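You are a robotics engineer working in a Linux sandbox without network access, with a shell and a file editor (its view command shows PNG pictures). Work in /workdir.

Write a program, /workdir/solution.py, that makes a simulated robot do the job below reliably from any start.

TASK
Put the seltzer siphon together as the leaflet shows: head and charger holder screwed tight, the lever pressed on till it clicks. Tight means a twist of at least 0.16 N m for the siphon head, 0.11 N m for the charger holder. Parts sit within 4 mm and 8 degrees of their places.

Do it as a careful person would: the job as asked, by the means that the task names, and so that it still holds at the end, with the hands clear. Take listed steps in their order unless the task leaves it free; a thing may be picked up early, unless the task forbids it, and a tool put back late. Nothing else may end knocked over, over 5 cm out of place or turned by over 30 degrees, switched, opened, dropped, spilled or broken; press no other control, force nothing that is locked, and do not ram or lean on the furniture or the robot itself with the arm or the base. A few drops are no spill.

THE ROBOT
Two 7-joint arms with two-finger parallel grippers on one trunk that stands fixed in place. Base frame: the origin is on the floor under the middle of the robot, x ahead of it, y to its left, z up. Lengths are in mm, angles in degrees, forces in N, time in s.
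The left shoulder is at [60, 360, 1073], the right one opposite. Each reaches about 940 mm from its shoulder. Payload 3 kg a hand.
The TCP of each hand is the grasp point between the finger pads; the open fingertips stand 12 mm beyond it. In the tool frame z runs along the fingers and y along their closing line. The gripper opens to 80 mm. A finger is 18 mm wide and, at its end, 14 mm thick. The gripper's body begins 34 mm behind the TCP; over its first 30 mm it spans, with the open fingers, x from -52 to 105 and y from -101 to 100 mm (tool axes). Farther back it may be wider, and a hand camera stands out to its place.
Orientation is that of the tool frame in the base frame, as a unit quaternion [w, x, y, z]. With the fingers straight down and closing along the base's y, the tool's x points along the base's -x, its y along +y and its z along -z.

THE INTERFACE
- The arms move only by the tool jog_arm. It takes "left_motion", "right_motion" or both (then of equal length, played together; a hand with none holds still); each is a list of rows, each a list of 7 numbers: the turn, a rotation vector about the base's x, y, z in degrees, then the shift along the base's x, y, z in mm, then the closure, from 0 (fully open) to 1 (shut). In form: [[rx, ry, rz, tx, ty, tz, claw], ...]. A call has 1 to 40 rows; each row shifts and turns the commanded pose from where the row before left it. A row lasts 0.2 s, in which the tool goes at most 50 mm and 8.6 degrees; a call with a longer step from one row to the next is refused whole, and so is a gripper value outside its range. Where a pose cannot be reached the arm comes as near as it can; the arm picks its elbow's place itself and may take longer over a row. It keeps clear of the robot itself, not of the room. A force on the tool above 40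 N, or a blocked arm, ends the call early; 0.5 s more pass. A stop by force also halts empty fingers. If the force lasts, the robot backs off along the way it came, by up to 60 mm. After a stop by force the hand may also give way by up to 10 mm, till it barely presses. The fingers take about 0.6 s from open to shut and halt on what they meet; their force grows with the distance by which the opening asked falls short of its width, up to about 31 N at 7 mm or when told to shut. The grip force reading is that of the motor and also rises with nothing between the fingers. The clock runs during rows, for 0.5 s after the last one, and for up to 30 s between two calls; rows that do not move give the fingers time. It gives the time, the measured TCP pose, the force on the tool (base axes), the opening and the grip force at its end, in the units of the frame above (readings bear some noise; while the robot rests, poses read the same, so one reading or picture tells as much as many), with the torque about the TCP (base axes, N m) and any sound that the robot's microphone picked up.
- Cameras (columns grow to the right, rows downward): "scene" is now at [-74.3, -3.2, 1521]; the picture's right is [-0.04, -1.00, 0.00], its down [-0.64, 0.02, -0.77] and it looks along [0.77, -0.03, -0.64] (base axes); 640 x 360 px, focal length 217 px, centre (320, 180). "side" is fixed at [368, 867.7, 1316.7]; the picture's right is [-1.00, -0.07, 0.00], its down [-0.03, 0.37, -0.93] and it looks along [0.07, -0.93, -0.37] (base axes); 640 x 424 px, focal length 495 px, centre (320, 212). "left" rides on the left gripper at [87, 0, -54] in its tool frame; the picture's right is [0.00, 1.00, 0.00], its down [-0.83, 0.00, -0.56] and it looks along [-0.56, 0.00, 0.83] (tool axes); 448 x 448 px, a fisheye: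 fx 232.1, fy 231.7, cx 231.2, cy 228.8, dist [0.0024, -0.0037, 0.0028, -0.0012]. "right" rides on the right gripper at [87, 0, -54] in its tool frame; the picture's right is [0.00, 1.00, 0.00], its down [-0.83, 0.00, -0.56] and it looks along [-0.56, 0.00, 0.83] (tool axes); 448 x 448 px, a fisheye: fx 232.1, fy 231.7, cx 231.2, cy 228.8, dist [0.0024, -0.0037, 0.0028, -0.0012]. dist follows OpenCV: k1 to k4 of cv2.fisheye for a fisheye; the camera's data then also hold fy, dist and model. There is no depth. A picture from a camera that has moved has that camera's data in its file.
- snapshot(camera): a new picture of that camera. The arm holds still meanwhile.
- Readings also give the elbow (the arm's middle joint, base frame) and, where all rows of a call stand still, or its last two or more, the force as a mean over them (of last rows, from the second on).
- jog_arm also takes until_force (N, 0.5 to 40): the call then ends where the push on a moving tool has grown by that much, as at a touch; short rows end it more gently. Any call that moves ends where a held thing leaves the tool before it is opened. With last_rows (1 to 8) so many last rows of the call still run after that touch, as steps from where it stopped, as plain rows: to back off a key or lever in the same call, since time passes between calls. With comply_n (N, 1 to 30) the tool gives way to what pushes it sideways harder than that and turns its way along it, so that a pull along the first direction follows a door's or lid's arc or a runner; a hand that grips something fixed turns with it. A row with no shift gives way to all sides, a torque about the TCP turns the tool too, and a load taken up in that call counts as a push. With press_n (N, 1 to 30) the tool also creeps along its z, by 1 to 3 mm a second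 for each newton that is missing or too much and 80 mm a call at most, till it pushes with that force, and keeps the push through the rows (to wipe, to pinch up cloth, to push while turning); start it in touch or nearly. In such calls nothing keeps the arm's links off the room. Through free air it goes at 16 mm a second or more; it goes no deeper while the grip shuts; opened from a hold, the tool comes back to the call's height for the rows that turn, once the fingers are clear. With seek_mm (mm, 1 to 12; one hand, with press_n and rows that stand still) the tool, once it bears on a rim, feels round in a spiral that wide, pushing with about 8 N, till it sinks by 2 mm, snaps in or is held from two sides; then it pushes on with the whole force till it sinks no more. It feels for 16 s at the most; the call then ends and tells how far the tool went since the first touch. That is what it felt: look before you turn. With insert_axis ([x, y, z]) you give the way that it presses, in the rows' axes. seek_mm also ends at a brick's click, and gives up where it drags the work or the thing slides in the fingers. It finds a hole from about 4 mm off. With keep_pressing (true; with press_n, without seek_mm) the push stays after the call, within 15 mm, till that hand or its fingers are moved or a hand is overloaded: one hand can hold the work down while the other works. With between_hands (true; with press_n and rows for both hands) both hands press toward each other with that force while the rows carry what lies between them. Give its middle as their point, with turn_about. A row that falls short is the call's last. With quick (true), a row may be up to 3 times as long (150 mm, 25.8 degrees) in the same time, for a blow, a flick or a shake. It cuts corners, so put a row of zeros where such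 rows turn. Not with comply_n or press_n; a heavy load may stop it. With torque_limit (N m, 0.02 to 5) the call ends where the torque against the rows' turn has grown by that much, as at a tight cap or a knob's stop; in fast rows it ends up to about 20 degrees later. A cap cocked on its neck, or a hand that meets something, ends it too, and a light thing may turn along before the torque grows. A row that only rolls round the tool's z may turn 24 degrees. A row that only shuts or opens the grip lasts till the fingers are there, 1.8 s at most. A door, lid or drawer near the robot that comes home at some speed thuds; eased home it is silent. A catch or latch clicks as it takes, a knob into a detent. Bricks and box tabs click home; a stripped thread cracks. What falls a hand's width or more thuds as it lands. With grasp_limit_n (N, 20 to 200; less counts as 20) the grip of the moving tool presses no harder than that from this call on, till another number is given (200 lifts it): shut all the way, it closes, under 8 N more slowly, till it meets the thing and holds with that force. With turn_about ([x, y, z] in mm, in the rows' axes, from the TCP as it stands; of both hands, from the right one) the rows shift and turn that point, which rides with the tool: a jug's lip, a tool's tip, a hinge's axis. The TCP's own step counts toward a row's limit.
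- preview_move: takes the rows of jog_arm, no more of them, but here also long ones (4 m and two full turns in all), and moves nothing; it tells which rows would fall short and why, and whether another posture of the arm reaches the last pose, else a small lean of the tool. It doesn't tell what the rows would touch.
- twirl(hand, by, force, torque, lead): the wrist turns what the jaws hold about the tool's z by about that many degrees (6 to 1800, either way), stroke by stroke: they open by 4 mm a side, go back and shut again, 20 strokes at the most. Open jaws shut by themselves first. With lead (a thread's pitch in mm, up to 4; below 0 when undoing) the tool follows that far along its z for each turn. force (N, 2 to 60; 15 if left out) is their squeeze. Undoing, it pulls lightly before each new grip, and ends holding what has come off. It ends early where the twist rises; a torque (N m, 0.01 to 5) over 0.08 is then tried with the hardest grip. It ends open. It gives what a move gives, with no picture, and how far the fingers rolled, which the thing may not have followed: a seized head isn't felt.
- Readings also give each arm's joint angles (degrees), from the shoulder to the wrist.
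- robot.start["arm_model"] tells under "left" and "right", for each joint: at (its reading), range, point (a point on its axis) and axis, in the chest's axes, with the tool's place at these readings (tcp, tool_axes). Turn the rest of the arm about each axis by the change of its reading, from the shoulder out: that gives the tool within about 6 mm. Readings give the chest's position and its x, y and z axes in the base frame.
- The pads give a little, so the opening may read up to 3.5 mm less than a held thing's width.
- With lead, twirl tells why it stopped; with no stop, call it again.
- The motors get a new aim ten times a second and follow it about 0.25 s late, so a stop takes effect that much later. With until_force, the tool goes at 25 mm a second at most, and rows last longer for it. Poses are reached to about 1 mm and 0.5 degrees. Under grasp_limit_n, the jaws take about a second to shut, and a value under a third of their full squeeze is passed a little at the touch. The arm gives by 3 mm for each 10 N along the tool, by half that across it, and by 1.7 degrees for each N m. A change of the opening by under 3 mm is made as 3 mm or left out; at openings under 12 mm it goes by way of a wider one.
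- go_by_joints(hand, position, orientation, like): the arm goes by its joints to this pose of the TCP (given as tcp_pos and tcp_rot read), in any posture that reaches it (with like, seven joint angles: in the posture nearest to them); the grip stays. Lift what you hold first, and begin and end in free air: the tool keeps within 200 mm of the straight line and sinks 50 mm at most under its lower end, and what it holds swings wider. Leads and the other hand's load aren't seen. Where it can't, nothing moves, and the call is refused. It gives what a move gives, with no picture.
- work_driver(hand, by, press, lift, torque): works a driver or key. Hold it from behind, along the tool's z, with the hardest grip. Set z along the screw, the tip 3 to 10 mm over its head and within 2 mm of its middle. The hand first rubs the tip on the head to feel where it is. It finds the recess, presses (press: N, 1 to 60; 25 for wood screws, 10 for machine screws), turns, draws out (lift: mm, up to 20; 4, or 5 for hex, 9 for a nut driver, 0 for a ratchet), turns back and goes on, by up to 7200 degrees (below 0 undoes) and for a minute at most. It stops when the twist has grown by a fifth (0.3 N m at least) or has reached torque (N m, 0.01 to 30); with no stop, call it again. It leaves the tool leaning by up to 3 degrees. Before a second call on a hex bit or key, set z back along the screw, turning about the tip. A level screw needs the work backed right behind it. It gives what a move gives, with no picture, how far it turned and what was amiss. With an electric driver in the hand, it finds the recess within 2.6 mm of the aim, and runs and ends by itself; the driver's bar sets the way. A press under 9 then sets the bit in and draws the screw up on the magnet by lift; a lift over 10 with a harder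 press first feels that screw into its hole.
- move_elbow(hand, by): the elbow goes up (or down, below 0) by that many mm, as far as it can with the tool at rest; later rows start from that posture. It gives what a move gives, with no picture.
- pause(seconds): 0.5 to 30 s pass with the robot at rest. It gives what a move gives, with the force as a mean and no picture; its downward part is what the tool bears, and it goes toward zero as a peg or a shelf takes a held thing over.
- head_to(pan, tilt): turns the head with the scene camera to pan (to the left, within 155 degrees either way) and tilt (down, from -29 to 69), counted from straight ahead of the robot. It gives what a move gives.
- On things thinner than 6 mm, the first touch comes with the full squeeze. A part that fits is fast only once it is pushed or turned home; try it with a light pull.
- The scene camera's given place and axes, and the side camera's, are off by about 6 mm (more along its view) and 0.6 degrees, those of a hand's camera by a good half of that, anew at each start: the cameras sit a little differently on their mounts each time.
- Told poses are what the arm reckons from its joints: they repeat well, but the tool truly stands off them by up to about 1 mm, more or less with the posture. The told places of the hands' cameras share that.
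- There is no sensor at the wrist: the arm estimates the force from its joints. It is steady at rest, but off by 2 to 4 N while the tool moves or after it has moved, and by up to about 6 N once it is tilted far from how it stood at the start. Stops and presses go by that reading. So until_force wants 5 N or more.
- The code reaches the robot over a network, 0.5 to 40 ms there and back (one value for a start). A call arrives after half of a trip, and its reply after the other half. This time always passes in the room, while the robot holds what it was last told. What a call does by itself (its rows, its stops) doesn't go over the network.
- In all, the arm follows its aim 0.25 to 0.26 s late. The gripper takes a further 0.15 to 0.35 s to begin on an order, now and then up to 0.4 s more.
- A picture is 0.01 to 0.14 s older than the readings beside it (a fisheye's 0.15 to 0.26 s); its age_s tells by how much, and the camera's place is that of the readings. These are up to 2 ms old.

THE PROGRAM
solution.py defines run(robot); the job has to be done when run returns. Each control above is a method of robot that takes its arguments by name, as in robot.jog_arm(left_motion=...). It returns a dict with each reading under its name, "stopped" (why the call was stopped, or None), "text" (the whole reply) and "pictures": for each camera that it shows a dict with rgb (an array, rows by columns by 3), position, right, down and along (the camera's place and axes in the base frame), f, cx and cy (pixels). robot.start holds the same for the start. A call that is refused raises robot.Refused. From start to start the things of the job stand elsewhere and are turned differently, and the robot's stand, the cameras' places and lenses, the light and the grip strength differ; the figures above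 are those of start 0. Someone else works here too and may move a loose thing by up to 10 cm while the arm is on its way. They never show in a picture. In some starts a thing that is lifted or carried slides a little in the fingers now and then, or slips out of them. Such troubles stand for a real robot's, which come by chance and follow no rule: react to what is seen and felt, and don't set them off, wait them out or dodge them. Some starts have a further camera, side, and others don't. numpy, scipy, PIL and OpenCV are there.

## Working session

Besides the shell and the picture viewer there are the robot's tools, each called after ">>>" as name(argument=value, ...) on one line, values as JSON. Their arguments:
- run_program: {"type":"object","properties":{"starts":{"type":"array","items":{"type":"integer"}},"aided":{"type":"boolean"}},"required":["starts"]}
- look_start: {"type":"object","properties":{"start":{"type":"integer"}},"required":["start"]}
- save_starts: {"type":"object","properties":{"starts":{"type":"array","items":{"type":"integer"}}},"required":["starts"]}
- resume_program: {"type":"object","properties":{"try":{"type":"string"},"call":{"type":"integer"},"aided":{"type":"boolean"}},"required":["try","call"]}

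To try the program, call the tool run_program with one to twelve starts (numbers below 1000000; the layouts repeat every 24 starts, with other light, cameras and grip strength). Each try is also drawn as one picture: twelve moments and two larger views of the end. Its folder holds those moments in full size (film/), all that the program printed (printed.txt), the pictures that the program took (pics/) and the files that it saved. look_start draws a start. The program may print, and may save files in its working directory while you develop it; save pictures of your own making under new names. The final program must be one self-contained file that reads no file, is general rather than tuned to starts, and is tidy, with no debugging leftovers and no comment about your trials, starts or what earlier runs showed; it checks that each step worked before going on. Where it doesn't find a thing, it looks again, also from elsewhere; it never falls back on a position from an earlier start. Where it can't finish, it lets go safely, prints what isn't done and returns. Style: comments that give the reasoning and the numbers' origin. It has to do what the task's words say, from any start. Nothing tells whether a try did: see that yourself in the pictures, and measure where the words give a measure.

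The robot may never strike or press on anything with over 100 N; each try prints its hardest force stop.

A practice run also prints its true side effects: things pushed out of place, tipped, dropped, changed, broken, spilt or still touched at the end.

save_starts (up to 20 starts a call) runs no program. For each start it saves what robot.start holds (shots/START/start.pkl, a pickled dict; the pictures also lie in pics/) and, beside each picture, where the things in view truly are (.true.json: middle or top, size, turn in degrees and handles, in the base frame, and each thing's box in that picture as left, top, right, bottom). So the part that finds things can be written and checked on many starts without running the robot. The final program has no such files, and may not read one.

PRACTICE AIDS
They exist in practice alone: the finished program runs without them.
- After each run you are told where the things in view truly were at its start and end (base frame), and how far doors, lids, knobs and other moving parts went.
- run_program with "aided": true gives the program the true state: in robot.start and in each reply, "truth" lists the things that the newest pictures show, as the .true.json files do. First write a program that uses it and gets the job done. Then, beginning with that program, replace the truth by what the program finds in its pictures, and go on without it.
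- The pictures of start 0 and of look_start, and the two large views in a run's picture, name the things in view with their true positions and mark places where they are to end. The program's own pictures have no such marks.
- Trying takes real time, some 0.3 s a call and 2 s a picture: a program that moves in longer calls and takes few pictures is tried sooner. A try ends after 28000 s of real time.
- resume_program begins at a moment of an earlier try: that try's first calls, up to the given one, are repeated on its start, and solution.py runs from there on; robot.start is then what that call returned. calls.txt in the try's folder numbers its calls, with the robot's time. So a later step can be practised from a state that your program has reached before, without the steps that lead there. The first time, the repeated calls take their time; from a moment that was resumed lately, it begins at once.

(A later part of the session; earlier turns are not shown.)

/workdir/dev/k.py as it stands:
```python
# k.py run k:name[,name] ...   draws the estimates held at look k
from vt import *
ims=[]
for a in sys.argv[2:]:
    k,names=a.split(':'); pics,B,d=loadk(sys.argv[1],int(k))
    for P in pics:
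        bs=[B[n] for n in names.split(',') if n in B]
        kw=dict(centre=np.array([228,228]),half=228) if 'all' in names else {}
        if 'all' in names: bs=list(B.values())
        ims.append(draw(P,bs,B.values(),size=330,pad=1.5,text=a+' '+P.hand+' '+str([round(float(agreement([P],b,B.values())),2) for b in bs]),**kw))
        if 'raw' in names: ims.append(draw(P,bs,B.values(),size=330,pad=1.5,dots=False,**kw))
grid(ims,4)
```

```bash
cd /workdir; cat src/b_shapes.py src/d_find.py
```

```text
# ---------------------------------------------------------------------------- shapes

GREY, BLACK, BLUE, RED, BRASS, WOOD = range(6)


class Solid:
    """A polygon (counterclockwise) spun round z or, if a width is given, drawn out along y.

    It carries samples of its edges with the normals of the two faces that meet there. Seen
    from a camera, a sample is on the outline if only one of the two faces the camera.
    """
    FACETS = 48  # the outline of a round piece is then right to 0.2 % of its radius
    CELL = 0.25

    def __init__(self, stuff, polygon, pose=np.eye(4), width=None):
        self.stuff, self.pose, self.width = stuff, pose, width
        self.undo = inverse(pose)
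        corners = np.array(polygon, float)
        self.low = corners.min(0) - 1
        cells = np.round((corners - self.low) / self.CELL).astype(np.int32)
        if width is None:
            cells[corners[:, 0] == 0, 0] = 0
        section = np.zeros(cells.max(0)[::-1] + 5, np.uint8)
        # Shrunk by half a millimetre, so that a ray that grazes the solid passes.
        self.section = cv2.erode(cv2.fillPoly(section, [cells], 1), np.ones((5, 5))) > 0
        sides = np.roll(corners, -1, 0) - corners
        normals = unit(sides[:, ::-1] * [1, -1])
        rows = []
        for corner, side, after, before in zip(corners, sides, normals, np.roll(normals, 1, 0)):
            sharp = before @ side < 0 and before @ after < 0.8
            in_bore = width is None and min(before[0], after[0]) < -0.1
            along = corner + self.spread(length(side))[:, None] * side
            sampler = self.spun if width is None else self.drawn
            rows += sampler(corner, along, unit(side), before, after, (sharp, in_bore, 0))
        rows = np.vstack([np.hstack(np.broadcast_arrays(*row)) for row in rows]).reshape(-1, 5, 3)
        self.marks = rows[:, 4, :2] > 0
        self.samples = rows[:, :4] @ pose[:3, :3].T  # point, tangent and the two normals
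        self.samples[:, 0] += pose[:3, 3]

    @staticmethod
    def spread(span):
        count = math.ceil(span / 2.5)
        return (np.arange(count) + 0.5) / count

    def spun(self, corner, along, tangent, before, after, marks):
        def ring(pair, count, phase=0.0):
            angle = (np.arange(count) + phase) * 2 * np.pi / count
            return np.c_[pair[0] * np.cos(angle), pair[0] * np.sin(angle), np.full(count, pair[1])]

        n = self.FACETS
        rows = [(ring(point, n), ring(tangent, n), ring(after, n, -0.5), ring(after, n, 0.5), 0)
                for point in along if point[0] > 0]
        if corner[0] > 0:
            n = 4 * math.ceil(corner[0] * 0.8)
            rows.append((ring(corner, n), ring((1, 0), n, n / 4), ring(before, n), ring(after, n),
                         marks))
        return rows

    def drawn(self, corner, along, tangent, before, after, marks):
        def lifted(pairs, y=0.0):
            return np.insert(np.atleast_2d(pairs), 1, 0.0, axis=1) + np.outer(y, (0, 1, 0))

        across = (self.spread(self.width) - 0.5) * self.width
        rows = [(lifted(corner, across), (0, 1, 0), lifted(before), lifted(after), marks)]
        rows += [(lifted(point, across[1::2]), (0, 1, 0), lifted(after), lifted(after), 0)
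                 for point in along[1::2]]
        return rows + [(lifted(along, end * self.width / 2), lifted(tangent), lifted(after),
                        (0, end, 0), (1, 0, 0)) for end in (-1, 1)]

    def holds(self, points):
        x, y, z = carried(self.undo, points).T
        flat = np.c_[np.hypot(x, y) if self.width is None else x, z]
        cell = np.clip(((flat - self.low) / self.CELL + 0.5).astype(int), 0,
                       np.array(self.section.shape[::-1]) - 1)
        inside = self.section[cell[:, 1], cell[:, 0]]
        return inside if self.width is None else inside & (abs(y) < self.width / 2 - 0.5)


class Shape:
    def __init__(self, *solids, trusted=None):
        self.solids = solids
        samples = np.concatenate([solid.samples for solid in solids])
        self.low, self.high = samples[:, 0].min(0), samples[:, 0].max(0)
        self.middle, self.top = (self.low + self.high) / 2, self.high * UP
        mixed = np.random.default_rng(0).permutation(len(samples))  # any first few are then fair
        if trusted:
            mixed = mixed[trusted(samples[mixed, 0])]
        self.samples, self.points = samples[mixed], samples[mixed, 0]
        self.sharp, self.in_bore = np.concatenate([solid.marks for solid in solids])[mixed].T
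        self.stuff = np.concatenate([[solid.stuff] * len(solid.marks) for solid in solids])[mixed]

    def hides(self, points, eye):
        """Which of the points have this shape between them and the eye (all in its frame)."""
        rays = unit(eye - points) + 1e-9
        # Only the stretch of a ray inside the bounding box is walked, in steps of 1.2 mm.
        cuts = np.sort([(self.low - points) / rays, (self.high - points) / rays], axis=0)
        enter = np.maximum(cuts[0].max(1), 0)
        leave = np.minimum(cuts[1].min(1), length(eye - points))
        steps = np.arange(0.6, length(self.high - self.low), 1.2)
        ray, step = np.nonzero(steps < (leave - enter)[:, None])
        probes = points[ray] + rays[ray] * (enter[ray] + steps[step])[:, None]
        hidden = np.zeros(len(points), bool)
        for solid in self.solids if len(ray) else ():
            hidden[ray[solid.holds(probes)]] = True
        return hidden


def rod(radius, low, high, bore=0.0):
    return [(bore, low), (radius, low), (radius, high), (bore, high)]


# The sizes are measured on the parts. Each has its origin on its axis, at the end that
# points down in the finished siphon. The head has its spout along x and its socket along y;
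# the lever's bar points along -x, so on the siphon both are turned alike, as in the leaflet.
SOCKET = 39.6
BELLY = Solid(BLUE, [(0, 0), (31, 0), (31, 122.5), (29.7, 131.5), (27.2, 140), (17, 156), (0, 156)])
SHAPES = {
    "belly": Shape(BELLY),
    "bottle": Shape(BELLY, Solid(GREY, rod(17, 156, 177.6, 14.3))),
    "sleeve": Shape(
        Solid(GREY, [(8.4, 0), (12.75, 0), (12.75, 55), (16.5, 55), (16.5, 59), (8.4, 59)])),
    "seal": Shape(Solid(RED, rod(16, 0, 5, 5.5))),
    "tube": Shape(
        Solid(GREY, [(0, 0), (4, 0), (4, 159.5), (13.6, 159.5), (13.6, 162), (5.9, 162),
                     (5.9, 177.6), (0, 177.6)])),
    "head": Shape(
        Solid(BLACK, rod(24, 1.3, 15, 22)),
        Solid(GREY, [(18, 0), (23.6, 0), (23.8, 15), (23, 37), (20.5, 45.8), (14, 53.6), (0, 53.6),
                     (0, 15), (18, 15)]),
        Solid(BRASS, rod(3.4, 53.6, 63.5)),
        Solid(BRASS, [(0, 17.3), (11.9, 17.3), (11.9, 49.2), (10, 49.2), (10, 22), (0, 22)],
              shift(y=SOCKET)),
        Solid(GREY, rod(4.1, 20, 47), shift(z=37) @ turn(y=90)),
        Solid(GREY, rod(4.3, 0, 23.5), shift(46, 0, 37) @ turn(y=146))),
    "lever": Shape(
        Solid(BLACK, [(0, 0), (9.5, 0), (9.5, 13), (7.4, 16.8), (0, 16.8)]),
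        Solid(BLACK, [(-51, 0.8), (-7, 0.8), (-7, 10.2), (-51, 10.2)], width=12.2)),
    "charger": Shape(
        Solid(BRASS, [(0, 0), (4.1, 0), (4.1, 8.5), (8.8, 19), (8.8, 57), (7, 61.5), (4, 64.2),
                      (0, 65)])),
    "holder": Shape(
        Solid(BLACK, [(13.4, 0), (15.6, 0), (15.6, 49), (11, 57), (0, 57), (0, 52), (13.4, 47)])),
    "rack": Shape(Solid(WOOD, [(-85, 0), (85, 0), (85, 40), (-85, 40)], width=50)),
    "peg": Shape(
        Solid(WOOD, [(0, 0), (20, 0), (20, 6), (9, 6), (9, 20), (4, 20), (4, 27), (0, 27)])),
}
# A finger, with x outward from the face of its pad and z as in the tool frame. Only the
# outer part of the black pad has edges that show against any background.
FINGER = Shape(
    Solid(BLACK, [(0, -4.8), (9, -4.8), (9, 10), (0, 10)], width=18.4),
    Solid(GREY, [(9.2, 10), (9.2, -8), (17, -21), (17, -40), (25, -40), (25, -21), (14, -4),
                 (14, 10)], width=18),
    trusted=lambda points: abs(points[:, 0] - 6) < 3.1)
# The gripper's body, as far as it can get into a camera's way.
PALM = Shape(Solid(GREY, [(-22, -105), (22, -105), (22, -33), (-22, -33)], width=204))


class Body:
    """A thing with a pose: in the base frame or, while a hand has it, in that tool's frame."""

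    def __init__(self, shape, pose, hand=None):
        self.shape, self.pose, self.hand = shape, pose, hand

    @property
    def middle(self):
        return carried(self.pose, self.shape.middle)

    def covers(self, point):
        """Whether the point lies over or under the body, or within 8 mm of that."""
        return length(carried(self.pose, self.shape.points)[:, :2] - point[:2]).min() < 8


def cloud(bodies):
    return np.vstack([np.empty((0, 3))]
                     + [carried(body.pose, body.shape.points[:900]) for body in bodies])

# ---------------------------------------------------------------------------- finding things

STEP = 4.0
BENCH_X, BENCH_Y = np.arange(450, 1040, STEP), np.arange(-760, 560, STEP)


def bench_plane(height):
    return np.stack(np.broadcast_arrays(BENCH_X[:, None], BENCH_Y, height), -1)


def grounded(name, pose):
    """The pose, shifted so that the thing touches the bench and has its middle over the origin."""
    shape = SHAPES[name]
    lowest = carried(pose, shape.points)[:, 2].min()
    return shift(*-carried(pose, shape.middle)[:2], TABLE - lowest) @ pose


def resting(name, tilt=0.0, side=0.0):
    """The pose of a thing on the bench that leans toward this side of its own."""
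    return grounded(name, turn(y=tilt) @ turn(z=-side))


# The ways in which things come to rest: the faces of their convex hulls that lie under their
# middles of weight. The head can lie on any two of spout, socket, pin and skirt.
RESTS = {name: [resting(name, *way) for way in ways] for name, ways in {
    "belly": [(0, 0)], "bottle": [(0, 0)], "rack": [(0, 0)], "seal": [(0, 0)],
    "tube": [(86.6, 0)], "charger": [(90, 0)],
    "sleeve": [(0, 0), (86.1, 0), (180, 0)], "holder": [(90, 0), (0, 0), (180, 0)],
    "head": [(0, 0), (45, 50), (92, 165), (98, -71), (131, -61), (151, 25)],
    "lever": [(0, 0), (96, 94), (96, -94), (171, 180)]}.items()}
SEAL_ON_PEG = shift(z=20)
IN_RACK = {"tube": [shift(z=6)], "sleeve": [shift(-55, 0, 20), shift(55, 0, 20)]}
SET_UP = {"seal": [SEAL_ON_PEG @ resting("seal")], "charger": [resting("charger")]}
# The flat seal and the long tube readily end up leaning on another thing, or up on the rack.
PROPPED = {"seal": [resting("seal", tilt) for tilt in (18, 45, 72)] + [shift(z=TABLE + 40)],
           "tube": [resting("tube", tilt) for tilt in (73, 100, 58, 115, 43, 28)]}
# The tube can also hang by its flange from the rim of the seal, outside the bottle.
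HANGING = [turn(z=yaw) @ shift(41, 0, 28) @ turn(y=-5) for yaw in range(0, 360, 10)]

# What gives each thing away: its stuff, and the middle and radius of the patch made of it.
SIGNS = {"belly": (BLUE, (0, 0, 80), 31), "bottle": (BLUE, (0, 0, 80), 31),
         "rack": (WOOD, (0, 0, 30), 40), "seal": (RED, (0, 0, 3), 15),
         "head": (BRASS, (0, SOCKET, 36), 11), "charger": (BRASS, (0, 0, 38), 9),
         "holder": (BLACK, (0, 0, 28), 18), "lever": (BLACK, (-18, 0, 6), 12),
         "sleeve": (GREY, (0, 0, 32), 18), "tube": (GREY, (0, 0, 100), 9)}


def laid_on_plane(pictures, images, height):
    """The pictures' images on a level plane: NaN where it is out of sight or seen too flatly."""
    plane = bench_plane(height)
    return np.array([np.where(unit(picture.camera[:3, 3] - plane)[..., 2] > 0.42,
                              read_at(image, picture.project(plane), np.nan), np.nan)
                     for picture, image in zip(pictures, images)])


def busy(picture):
    """An image of where the picture shows an edge or a colour, as bare bench doesn't."""
    image = length(np.hypot(*picture.slope(0.7))[..., :3]) > 0.16
    image |= likeness(cv2.GaussianBlur(picture.tones, (0, 0), 1), GREY) < 0.7
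    return cv2.dilate(image.astype(np.float32), np.ones((3, 3)))


def patches(picture, stuff, others):
    """An image of where the stuff may be: NaN where known things are in the way."""
    like = busy(picture) if stuff == GREY else likeness(picture.tones, stuff)
    if stuff == BLACK:
        # It counts where it stands out from what is around, which a shadow doesn't.
        light = cv2.GaussianBlur(picture.tones[..., 0], (0, 0), 1) + 0.02
        around = cv2.morphologyEx(light, cv2.MORPH_CLOSE,
                                  cv2.getStructuringElement(cv2.MORPH_ELLIPSE, (35, 35)))
        like = like * ramp(np.log(around / light), 0.2, 0.45)
    return np.where(picture.clear(others) > 0, like, np.nan).astype(np.float32)


def suspects(pictures, images, height, radius, longest, taken):
    """The middles of patches on which the images agree at this height, the best one first.

    Left out are long rims, what lies over or under one of the points that are taken, and
    what is too far off for either arm.
    """
    layers, plane = laid_on_plane(pictures, images, height), bench_plane(height)
    like = (np.nansum(layers, 0) / (np.isfinite(layers).sum(0) + 0.5)) ** 2
    like *= KDTree(taken[:, :2]).query(plane[..., :2], distance_upper_bound=8)[0] > 7
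    like *= np.min([length(plane - shoulder) for shoulder in SHOULDERS.values()], 0) < 1000
    size = radius / STEP
    patch = ndimage.gaussian_filter(like, 0.6 * size) - ndimage.gaussian_filter(like, 2 * size)
    while patch.max() > 0.03:
        blobs = ndimage.label(patch > 0.4 * patch.max())[0]
        blob = blobs == blobs.flat[patch.argmax()]
        if np.ptp(plane[blob], axis=0).max() < longest:
            yield np.average(plane[blob], 0, patch[blob])
        patch[ndimage.binary_dilation(blob, iterations=round(size))] = 0


def best_views(pictures, body, others, count):
    """The pictures that show the body largest and least hidden."""
    def merit(picture):
        points = carried(picture.pose_of(body), body.shape.points[:30])
        seen = picture.shows(points, [*picture.grippers, *others]).mean()
        return seen ** 2 / length(points[0] - picture.camera[:3, 3])

    merits = [merit(picture) for picture in pictures]
    return [pictures[n] for n in np.argsort(merits)[::-1][:count] if merits[n] > 0.3 * max(merits)]


def is_round(name, pose):
    """Whether turning the part about the vertical changes nothing."""
    return name not in ("head", "lever", "rack") and abs(pose[2, 2]) > 0.95


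def guesses(name, rest, point, pictures, others):
    """Rough poses for a part that has its patch at this point: the turns that suit the edges."""
    pivot, centred = shift(*point), shift(*-carried(rest, SIGNS[name][1])) @ rest
    views = best_views(pictures, Body(SHAPES[name], pivot @ centred), others, 2)
    slack, tries = 0.3 * np.ptp(carried(rest, SHAPES[name].points)[:, 0]) + 3, []
    for yaw in [0] if is_round(name, rest) else range(0, 360, 20):
        body = Body(SHAPES[name], pivot @ turn(z=yaw) @ centred)
        for share in (1, 0.3):
            spread = share * np.array([slack, 8, 0, 0, 0, 11])
            play = Play([body], spread, body.pose @ inverse(centred))
            score = search(views, lambda _, body=body: [body], play, count=int(30 * share * slack))
        tries.append((score, body.pose))
    # The ends of a long part look much alike, so the runners-up get their chance.
    return [pose for _, pose in sorted(tries, key=lambda each: -each[0])[:4]]


NO_MATCH, SCORE = (None, 0.0), operator.itemgetter(1)  # a match is a body and its agreement


def settled(name, pose, pictures, others, slack=3.0):
    """The part fitted to the pictures near a pose, and how well they bear it out (0 to 1)."""
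    body = Body(SHAPES[name], pose)
    views = best_views(pictures, body, others, 4)
    spread = np.array([1, 1, 0, 0, 0, 0 if is_round(name, pose) else 1.5])
    search(views, lambda _: [body], Play([body], slack * spread, shift(*body.middle)), others)
    # In a flat view, the arm's small error in height would pass for a large one in distance.
    spread[2] = 0.3
    fit(views, [body], [Play([body], 2 * spread, shift(*body.middle))], others, (3, 2))
    score = agreement(views, body, others)
    body.pose[2, 3] = pose[2, 3]
    return body, score


def propped(name, pose, pictures, others):
    """Like settled(), but height and lean are open too."""
    body = Body(SHAPES[name], pose)
    views = best_views(pictures, body, others, 4)
    angle = min(math.degrees(30 / length(body.shape.high - body.shape.low)), 18)
    spread = np.array([8, 8, 8, angle, angle, angle])
    for share in (1, 0.4):
        search(views, lambda _: [body], Play([body], share * spread, shift(*body.middle)), others,
               4000)
    fit(views, [body], [Play([body], spread / 4, shift(*body.middle))], others, (3, 2))
    return body, agreement(views, body, others) * (cloud([body])[:, 2].min() > TABLE - 4)


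def find(name, rests, pictures, others, clutter, fitted=settled):
    """The best match for the part anywhere on the bench, in one of these ways to rest."""
    stuff, sign, radius = SIGNS[name]
    alike = [] if stuff in (RED, BLUE) else others  # what could be taken for the part
    images = [patches(picture, stuff, alike) for picture in pictures]
    taken = np.vstack([cloud(alike), clutter])
    longest = length(SHAPES[name].high - SHAPES[name].low) + 30
    points = [suspects(pictures, images, carried(rest, sign)[2], radius, longest, taken)
              for rest in rests]
    best = NO_MATCH
    for _ in range(6):
        for rest, point in zip(rests, [next(each, None) for each in points]):
            for pose in () if point is None else guesses(name, rest, point, pictures, others):
                best = max(best, fitted(name, pose, pictures, others), key=SCORE)
        if SCORE(best) > SURE:
            break
    return best


def front_edge(pictures):
    """The x at which the bench begins: the strongest line across its plane, near the robot."""
    layers = laid_on_plane(pictures, [picture.tones[..., 0] for picture in pictures], TABLE)
    steps = np.clip(layers[:, 2:] - layers[:, :-2], -0.2, 0.2)[:, BENCH_X[1:-1] < 680]
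    lines = np.nansum(steps, (0, 2)) / (np.isfinite(steps).sum((0, 2)) + 200)
    return BENCH_X[1 + abs(lines).argmax()]


def strangers(pictures, known, edge):
    """Points that fill whatever else stands on the bench, and some of the air around it.

    A point is taken where nearly all pictures are busy.
    """
    images = [patches(picture, GREY, known) for picture in pictures]
    heights, taken = TABLE + np.arange(4, 100, 6), []
    for height in heights:
        layers = laid_on_plane(pictures, images, height)
        taken.append(np.nansum(layers, 0) > np.maximum(0.9 * np.isfinite(layers).sum(0), 1.5))
    lumps = ndimage.label(np.array(taken) & (BENCH_X[:, None] > edge + 30), np.ones((3, 3, 3)))[0]
    real = (lumps > 0) & (np.bincount(lumps.ravel()) > 40)[lumps]  # smaller lumps are chance
    points = np.array([bench_plane(height) for height in heights])[real]
    return np.unique(np.round(points / 8), axis=0) * 8
```

```bash
cd /workdir; cat src/f_bench.py; cat dev/k2.py
```

```text
# ---------------------------------------------------------------------------- knowing the bench

# Where each hand looks from (x, y) and the yaws of its pictures. Several yaws at one place
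# tell how the camera sits on the hand.
STATIONS = {"left": [((690, 150), (75, 0, -100)), ((730, 0), (-160,))],
            "right": [((690, -330), (-75, 0, 100)), ((740, -170), (160,))]}
LOOKOUT = 1050.0  # the fingers then pass 45 mm over the finished siphon
LANDMARKS = ("bottle", "rack", "seal")  # plain to find even with a camera that is off
LOOSE = ("tube", "sleeve", "head", "holder", "charger", "lever")  # each masks the later ones
EXPECTED = 0.1  # what is added to a thing's agreement at a place where it is expected


class Bench(Rig):
    """Finds the things and keeps track of them."""

    def __init__(self, robot):
        super().__init__(robot)
        self.built, self.calibrated = ["bottle"], False
        self.grasps = {}  # each tool's pose in the frame of its part, as it took that
        self.clutter = np.empty((0, 3))  # the strangers' feet, from before any part could stray

    @property
    def siphon(self):
        return [self.things[name] for name in self.built if name in self.things]

    def tour(self, aside):
        """Pictures of the whole bench by the empty hands, a list for each station."""
        stations = []
        for hand in HANDS:
            if not self.held(hand):
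                self.park(OTHER[hand])
                self.grip(hand, 80)
                for point, yaws in STATIONS[hand]:
                    stations.append([])
                    for yaw in yaws:
                        self.travel(hand, tool_pose((*np.add(point, aside), LOOKOUT), yaw), rest=2)
                        stations[-1] += self.look(hand)
                self.park(hand)
        return stations

    def survey(self, wanted):
        """Finds all things anew. While a wanted one is missing it looks again from elsewhere."""
        for aside in ((0, 0), (-80, -130), (-40, 130)):
            stations = self.tour(aside)
            pictures = sum(stations, [])
            if not self.calibrated:
                self.find_mounts(pictures)
            whole = len(stations) == 4  # one hand alone doesn't see all of the bench
            missing = [name for name in LANDMARKS if not self.spot(name, pictures, whole)]
            self.adjust(stations, LANDMARKS)
            missing += [name for name in LOOSE if not self.spot(name, pictures, whole)]
            self.calibrated = True
            if whole:
                self.edge = front_edge(pictures)
                self.strangers = strangers(pictures, self.standing(), self.edge)
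            if not (missing or len(self.clutter)):
                self.clutter = self.strangers[self.strangers[:, 2] < TABLE + 30]
            if not set(missing) & {"bottle", *wanted}:
                break
        return missing

    def find_mounts(self, pictures):
        """A camera sits off its told place, mostly along its view. The fingers show how far."""
        for hand, mount in self.mounts.items():
            own = [picture for picture in pictures if picture.hand == hand]
            # The error of the tool's reading doesn't turn with the hand, so it averages out.
            mount.pose = self.told_mounts[hand] = np.mean(
                [inverse(each.tools[hand].pose) @ camera_pose(each.data) for each in own], 0)
            for picture in own:
                self.steady(picture)
            search(own, lambda picture: picture.fingers[picture.hand],
                   Play([mount], [10, 10, 14, 0, 0, 0], mount.pose), count=4000)
            fit(own, [], [Play([mount], [3, 3, 6, 0.1, 0.1, 0.1], mount.pose)])

    def adjust(self, stations, names):
        """Fits these things to all pictures at once, and at first the cameras' mounts too."""
        bodies = [self.things[name] for name in names if self.things.get(name) in self.standing()
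                  and name not in self.built[1:]]
        plays = [Play(self.siphon if body in self.siphon else [body], [3, 3, 0, 0, 0, 2])
                 for body in bodies]
        plays += [Play([picture.tools[picture.hand] for picture in station],
                       [0.5, 0.5, 0.5, 0.05, 0.05, 0.05]) for station in stations]
        if not self.calibrated:
            plays += [Play([mount], [3, 3, 3, 0.4, 0.4, 0.4]) for mount in self.mounts.values()]
        fit(sum(stations, []), bodies, plays, self.standing())

    def on_siphon(self, name):
        """Whether a part is known to be up on the bottle, rightly seated or not."""
        body = self.things.get(name)
        if name == "bottle" or body not in self.standing() or "bottle" not in self.things:
            return False
        top = carried(body.pose, body.shape.top) - self.things["bottle"].pose[:3, 3]
        return length(top[:2]) < 50 and top[2] > 170

    def match(self, name, pictures):
        """Looks for a thing where it was or belongs, then lying anywhere, then propped up."""
        old = self.things.get(name)
        others = self.standing(old, *map(self.things.get, IN_RACK if name == "rack" else ()))
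        if name == "bottle" and old is not None:
            name = "belly"  # the neck may be covered by now

        def best_of(poses):
            return max([NO_MATCH, *(settled(name, pose, pictures, others) for pose in poses)],
                       key=SCORE)

        poses = [] if old is None else [old.pose]
        if "rack" in self.things:
            poses += [self.things["rack"].pose @ place for place in IN_RACK.get(name, ())]
        body, score = best_of(poses)
        best = (body, score + EXPECTED) if score > FOUND else NO_MATCH
        if score < LIKELY:
            # At first a part is as it was laid out, since nothing can have fallen yet.
            rests = (SET_UP.get(name, []) + RESTS[name])[:None if self.calibrated else 1]
            best = max(best, find(name, rests, pictures, others, self.clutter), key=SCORE)
        usual = 0.9 if name == "seal" else LIKELY  # red shows so well that a near miss gets 0.8
        if SCORE(best) < usual and self.calibrated and name in PROPPED:
            odd = find(name, PROPPED[name], pictures, others, self.clutter, propped)
            if name == "tube" and "seal" in self.built:
                odd = max(odd, best_of(self.things["bottle"].pose @ HANGING), key=SCORE)
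            best = odd if SCORE(odd) > max(LIKELY, SCORE(best) + 0.05) else best
        return best if SCORE(best) > FOUND else NO_MATCH

    def spot(self, name, pictures, forget):
        """Notes where a thing is. Tells whether that's known well enough without another look."""
        old = self.things.get(name)
        if name in self.built[1:] or self.on_siphon(name) or old is not None and old.hand:
            return True
        body, score = self.match(name, pictures)
        if name == "bottle" and old is not None:
            if body is not None:
                self.siphon_moved(body.pose[:3, 3] - old.pose[:3, 3], pictures)
        elif body is not None:
            self.things[name] = body
            if name == "seal" and abs(body.pose[2] - SET_UP[name][0][2]).max() < 0.1:
                self.things["peg"] = Body(SHAPES["peg"], body.pose @ inverse(SEAL_ON_PEG))
        elif forget:
            self.things.pop(name, None)
        return score > FOUND + EXPECTED

    def siphon_moved(self, by, pictures):
        """The bottle is round, so only a head on it can tell whether it has been turned too."""
        bodies = [self.things[name] for name in ("bottle", *filter(self.on_siphon, self.things))]
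        for body in bodies:
            body.pose = shift(*by) @ body.pose
        if "head" in self.built:
            head, others = self.things["head"], self.standing(self.things["head"])
            best = max((settled("head", head.pose @ turn(z=yaw), pictures, others, 6)
                        for yaw in range(0, 360, 15)), key=lambda each: each[1])[0]
            yaw = turn_between(head.pose, best.pose)[2]
            Play(bodies, [0, 0, 0, 0, 0, 1]).set(yaw)

    def refit(self, name, hand):
        """A thing's pose in a close picture by this hand, if it is still there."""
        old = self.things[name]
        body, score = settled(name, old.pose, self.look(hand), self.standing(old))
        if score >= STILL_THERE:
            return body.pose
        if name in self.built[1:]:
            return old.pose  # the other hand has the bottle; it only shows badly against the floor
        raise Trouble(f"the {name} isn't where it was")

    def confirm(self, name, hand):
        """Takes a thing to be where this hand sees it, which makes up for that arm's own error."""
        change = self.refit(name, hand) @ inverse(self.things[name].pose)
        for body in self.siphon if name in self.built else [self.things[name]]:
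            body.pose = change @ body.pose

    def watch(self, hand, point, drop=0.0):
        """Brings this hand's camera to see the point from the side, across the other's view.

        It leaves room for the other hand to come down by drop.
        """
        theirs = self.pose(OTHER[hand])
        across = heading(point - (theirs @ self.mounts[OTHER[hand]].pose)[:3, 3])
        gripper = placed_balls(shift(z=-40) @ theirs, hand_balls(0)[10:])  # it will come lower
        off_axis = point - self.things["bottle"].pose[:3, 3]
        dark = any((body.shape.stuff == BLACK).all() for body in self.held(OTHER[hand]))
        tools, costs = [], []
        for yaw, away, up, tilt in itertools.product(
                -SIDE[hand] * np.arange(-20, 150, 20), (260, 330), (50, 110, 170), (25, 45)):
            ahead = turn(z=yaw)[:3, 0]
            eye = point - away * ahead + up * UP
            tools.append(tool_pose(eye, yaw, tilt) @ shift(*-self.mounts[hand].pose[:3, 3]))
            hidden = (ramp(gaps(gripper, np.linspace(point, eye, 30)), 12, -6)
                      + ramp(off_axis @ ahead, 0.4 * SOCKET, SOCKET))
            # Edges show best against the bench; the room behind may be as dark as a part.
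            behind = point + (point - eye) * (point[2] - TABLE) / up
            on_bench = self.edge + 30 < behind[0] < 1000 and abs(behind[1]) < 600
            costs.append(away / 50 + up / 300 + 3 * math.cos(math.radians(yaw - across)) ** 2
                         + 3 * hidden - (2.5 if dark else 1.2) * on_bench)
        costs = costs + jostling(placed_balls(np.array(tools), hand_balls(80)),
                                 self.balls(OTHER[hand]) - (0, 0, drop, 0))
        self.closure[hand] = 0.0
        self.travel(hand, tools[np.argmin(costs + self.rate(hand, tools, 80))], rest=2)

    def sight(self, hand, body=None):
        """Fits the siphon, and a part that the hand holds over it, to a picture by each hand.

        The result is true for the working arm: the watching one is taken to be the one that
        is off. Returns the pictures.
        """
        pictures = self.look(hand, OTHER[hand])
        siphon, others = self.siphon, list(self.things.values())
        watcher = Play([pictures[1].tools[OTHER[hand]]], [1.5, 1.5, 1.5, 0.2, 0.2, 0.2])
        search(pictures, lambda _: siphon, Play(siphon, [4, 4, 0, 0, 0, 0]), others)
        fit(pictures, siphon, [Play(siphon, [3, 3, 0, 0, 0, 3]), watcher], others, (4, 2, 2))
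        if agreement(pictures, self.things["bottle"], others) < FOUND:
            raise Trouble("the bottle isn't where it was")
        if body is not None and self.follow_slide(pictures, body) < STILL_THERE:
            raise Trouble("the part can't be made out in the fingers")
        return pictures

    def follow_slide(self, pictures, body):
        """Fits a part in the hand to the pictures, and returns their agreement.

        Between the pads a part can slide and swing, but not shift from one to the other.
        Its weight draws it along its own axis. A slide across that is believed only if the
        side view bears it out, since the hand's own camera can hardly tell it.
        """
        others, best, most = self.standing(), body.pose, 0.0
        grasp = self.grasps[body.hand]
        starts = [(0, body.pose), (0, inverse(grasp))]
        starts += [(1, turn(y=swing) @ inverse(grasp)) for swing in (0, 9, -9, 20, -20, 35, -35)]
        for slack, pose in starts:
            trial = Body(body.shape, pose, body.hand)
            pivot = turn(y=math.degrees(math.atan2(pose[0, 2], pose[2, 2])))
            if slack:
                search(pictures, lambda _, trial=trial: [trial],
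                       Play([trial], [9, 0, 16, 0, 6, 0], pivot), others, 3000)
            fit(pictures, [trial], [Play([trial], [1.2, 0.3, 2, 0.3, 1.5, 2], pivot)], others,
                (4, 2, 2))
            across = length((inverse(trial.pose) - grasp)[:2, 3])
            doubt = ramp(across, 1, 6) * ramp(agreement(pictures[1:], trial, others), SURE, FOUND)
            score = agreement(pictures, trial, others) - 0.05 * slack - 0.2 * doubt
            if score > most:
                best, most = trial.pose, score
            if slack and most > SURE:
                break
        body.pose = best
        return most
# k2.py run:k:name[,name|all|raw] ...   like k.py but over several runs
from vt import *
ims=[]
for a in sys.argv[1:]:
    run,k,names=a.split(':'); pics,B,d=loadk(run.replace('s','_start'),int(k))
    for P in pics:
        bs=[B[n] for n in names.split(',') if n in B]
        kw=dict(centre=np.array([228,228]),half=228) if 'all' in names else {}
        ims.append(draw(P,bs or list(B.values()),B.values(),size=300,pad=1.5,text=a+' '+P.hand[0]+' '+str([round(float(agreement([P],b,B.values())),2) for b in bs]),**kw))
        if 'raw' in names: ims.append(draw(P,bs or list(B.values()),B.values(),size=300,pad=1.5,dots=False,**kw))
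grid(ims,4)
```

```bash
cd /workdir/dev; sed -n 53,64p ../runs/042_start140/log.txt | cut -c1-420; cat vt.py | head -80; cat t40.py; cat state.py; cat par.sh
```

```text
c232 t429 survey k47 missing [] edge 538.0 strangers 18681 bottle err[-1.2  2.3 -0.2]; rack@[812.4 154.7 730. ]; peg@[652.6 -34.5 730. ]; head err[-0.4  2.2  0.3] dyaw -1.2; holder err[ 1.7  1.8 -0.4] lean 90.0/90; charger err[0.5 1.2 0.4]; lever err[0.7 2.5 1.5] dyaw 0.6 lean 0.0/172
c234 t444  confirm k48 r bottle err[ 0.6  0.  -0.2] [0.62]
c238 t451 take bottle right cost 61.5 at [597.9  72.1 830.7  81.7   0.3 -75. ] op 59.9 26.7
c241 t453    ! r stopped in row 7 (right hand): the force on the tool changed by as much as was asked; the commanded pose now l  F [0.0, -0.4, -0.8] 
c241 t455  sank [np.float64(907.7)] at [597.1 135.  830.9  82.   -0.2 -75.4] op 59.9
c244 t459  confirm k49 r bottle err[ 1.3  0.1 -0.2] [0.64]
c247 t471  confirm k50 r lever err[0.9 0.4 1.5] dyaw -0.7 lean 0.0/172 [0.82]
c252 t478 take lever right cost 11.2 at [802.7 -71.2 746.4 150.3   0.1  45. ] op 61.6 26.0
c255 t483    ! r stopped in row 10 (right hand): the force on the tool changed by as much as was asked; the commanded pose now   F [1.9, -1.6, -1.9] 
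c255 t486  sank [np.float64(-217.8)] at [ 598.9 -154.1  748.9   90.3    0.2   45.3] op 61.0
c260 t497  confirm k52 l lever err[2.6 0.2 1.5] dyaw 0.1 lean 0.0/172 [0.59]
c265 t504 take lever left cost 0.5 at [ 578.5 -159.5  743.8   -0.1   -0.2   -0. ] op 18.4 26.2
# test helpers: load the sources, stored pictures and truth
import sys,glob,pickle,time; sys.path.insert(0,'/workdir/dev')
for _f in sorted(glob.glob('/workdir/src/*.py')): exec(compile(open(_f).read(),_f,'exec'))
from geo import hcat,vcat
from truth import truth
np.set_printoptions(precision=2,suppress=True,linewidth=170)
def rpose(r,h):
    q=r[h+'_tcp_rot']; T=shift(*r[h+'_tcp_pos']); T[:3,:3]=Rotation.from_quat([*q[1:],q[0]]).as_matrix(); return T
def cpose(p):
    T=shift(*p['position']); T[:3,:3]=Rotation.from_matrix(np.c_[p['right'],p['down'],p['along']]).as_matrix(); return T
def loadpics(files):
    told={};mounts={};out=[]
    for f in files:
        d=pickle.load(open(f,'rb')); r=d['read']; p=d['pic']
        if p.get('model')!='fisheye': continue
        C=cpose(p); h=min(HANDS,key=lambda h:length(carried(rpose(r,h),[87,0,-54])-C[:3,3]))
        if h not in told: told[h]=inverse(rpose(r,h))@C; mounts[h]=Body(None,told[h].copy(),h)
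        tools={k:Body(None,rpose(r,k)) for k in HANDS}; tools[h].pose=C@inverse(told[h])
        P=Picture(p,h,mounts[h],tools,{k:r[k+'_opening'] or -1.8 for k in HANDS},np.array([90,85,82.])); P.truth=d['truth']; P.file=f; out.append(P)
    return out,mounts,told
NAMES={'siphon body':'bottle','neck sleeve':'sleeve','red seal':'seal','riser tube':'tube','siphon head':'head','siphon lever':'lever','soda charger':'charger','charger holder':'holder'}
def true_bodies(things):
    B={}
    if isinstance(things,dict): things=things['things']
    for t in things:
        k=NAMES.get(t['name'])
        if not k: continue
        T=shift(*t['centre'])@turn(z=t['yaw'])
        if t['tilt']>45: T=T@turn(y=90)
        T=T@shift(z=-t['size'][2]/2)
        if k=='head': T=T@shift(-19,-14)
        if k=='lever': T=T@shift(21.5)
        if t['tilt']<2: T[2,3]=t['foot_top_z'][0]
        B[k]=Body(SHAPES[k],T)
    if 'tube' in B and B['tube'].pose[2,3]<740 and 'sleeve' in B and B['sleeve'].pose[2,3]<760:
        p=B['tube'].pose[:3,3]; B['rack']=Body(SHAPES['rack'],shift(p[0],p[1],TABLE)@turn(z=heading(B['tube'].pose[:3,0])))
    if 'seal' in B and B['seal'].pose[2,3]<760: B['peg']=Body(SHAPES['peg'],shift(*B['seal'].pose[:2,3],TABLE))
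    return B
def draw(P,bodies,others=(),size=300,pad=1.25,centre=None,half=None,gam=.65,dots=True,text=''):
    O=[Outline(P,b,[*bodies,*others]) for b in bodies]
    px=np.vstack([o.pixels for o in O])
    if centre is None:
        if not len(px): return np.zeros((size,size,3),np.uint8)
        centre=(px.min(0)+px.max(0))/2; half=max(12,(px.max(0)-px.min(0)).max()/2*pad)
    S=size/(2*half); M=np.array([[-S,0,size/2+S*centre[0]],[0,-S,size/2+S*centre[1]]])
    im=cv2.warpAffine(np.ascontiguousarray(P.data['rgb'][:,:,::-1]),M,(size,size),flags=cv2.INTER_CUBIC)
    im=(255*(im/255.)**gam).astype(np.uint8)
    if dots:
        for o in O:
            for u,b in zip(o.pixels@M[:,:2].T+M[:,2],o.border):
                cv2.circle(im,tuple(np.round(u*16).astype(int)),10,(0,255,0) if b else (255,0,255),-1,cv2.LINE_AA,4)
    cv2.putText(im,text,(2,12),0,.42,(0,255,255))
    return im
def grid(ims,cols,out='/workdir/dev/v.png'):
    cv2.imwrite(out,vcat([hcat(ims[i:i+cols]) for i in range(0,len(ims),cols)]))
def six(T): return np.r_[T[:3,3],turn_between(np.eye(4),T)]
def loadk(run,*ks):
    """pictures and things as the program had them at its look number k"""
    d0=sorted(glob.glob('/workdir/runs/'+run+'*'),key=len)[0]; pics=[]; mounts=None
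    for k in ks[::-1]:
        d=pickle.load(open(f'{d0}/k{k:03d}.pkl','rb'))
        if mounts is None: mounts={h:Body(None,m,h) for h,m in d['mounts'].items()}; last=d
        tools={h:Body(None,T) for h,T in d['tools'].items()}
        pics=[Picture(p,h,mounts[h],tools,d['open'],d.get('greys',{}).get(h,np.array([90,85,82.]))) for h,p in d['pics']]+pics
    return pics,{k:Body(SHAPES[k],T,h) for k,(T,h) in last['things'].items()},last
MOUNT = camera_pose({"position": (87, 0, -54), "right": (0, 1, 0), "down": (-0.83, 0, -0.56), "along": (-0.56, 0, 0.83)})
# Bench.match on all things of the stored tours
from t38 import *
from state import Fake
C={'head': (19, 14, 32.3), 'lever': (-21.5, 0, 8.5)}
tours=sorted({(r,n) for r,n,_ in cases()}|{("040_start139",36),("036_start126",39),("036_start124",51)})
tours=[t for t in tours if len(sys.argv)<3 or any(a in t[0] for a in sys.argv[2:])]
for run,n in tours[int(sys.argv[1])::2]:
    try: pics,B,T,d=load(run,n)
    except Exception: continue
    J=Job(Fake()); J.things=B; J.built=d['built']; J.calibrated=True
    S=loadk(run,9)[2]['strangers'].astype(float); J.clutter=S[S[:,2]<760]; out=[]; t0=time.time(); m=J.match; sc={}
    def match(name,p): r=m(name,p); sc[name]=r[1]; return r
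    J.match=match
    for name in LANDMARKS+LOOSE:
        ok=J.spot(name,pics,True); b=J.things.get(name); tr=T.get(name)
        if name not in sc: continue
        e=length(carried(b.pose,C.get(name,(0,0,b.shape.middle[2])))-tr['centre']) if b is not None and tr else -1
        out.append('%s %.2f'%(name[:3],sc[name])+(' ?'*(not ok))+(' E%.0f'%e)*int(e>3.5)+(' '+str(b.pose[:2,3].round())) * (name=='rack' and '139' in run) if b is not None else name[:3]+' MISS')
    print(run[2:],n,*out,'%ds'%(time.time()-t0),flush=True)
# a Job in the state of a run at call c with things from look k (no robot)
from vt import *
import re,ast
def reading(run,c):
    d=sorted(glob.glob('/workdir/runs/'+run+'*'),key=len)[0]; last=None
    for l in open(d+'/reads.txt'):
        if int(l.split()[0])<=c: last=l
    r={}
    for h in HANDS:
        for k in ('tcp_pos','tcp_rot','joint angles','moment'): r[h+'_'+k]=ast.literal_eval(re.findall(h+'_'+k+r' (\[[^\]]*\])',last)[0])
        r[h+'_opening']=float(re.findall(h+r'_opening ([-\d.]+)',last)[0])
    return r
class Fake:
    class Refused(Exception): pass
    def __init__(s): s.start=pickle.load(open('/workdir/shots/0/start.pkl','rb'))
def state(run,k,c):
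    run=run.replace('s','_start'); J=Job(Fake()); J.pics,J.things,d=loadk(run,k)
    J.now=reading(run,c); J.built=d['built']; J.edge=d['edge']; J.strangers=d['strangers'].astype(float); J.d=d
    J.closure={h:1-J.opening(h)/80 for h in HANDS}; J.look=lambda *h: J.pics
    for P in J.pics: J.mounts[P.hand]=P.mount
    return J
#!/bin/bash
cd /workdir/dev; export OMP_NUM_THREADS=1 OPENBLAS_NUM_THREADS=1
python3 $1 0 ${@:2} > /tmp/a.txt 2>&1 & python3 $1 1 ${@:2} > /tmp/b.txt 2>&1; wait; cat /tmp/a.txt /tmp/b.txt
```

```bash
cd /workdir/dev; python3 k2.py 042s140:50:lever,raw 042s140:51:lever,raw 042s140:52:lever,raw 042s140:53:lever,raw 042s140:57:lever,raw
```

```text
(no output)
```

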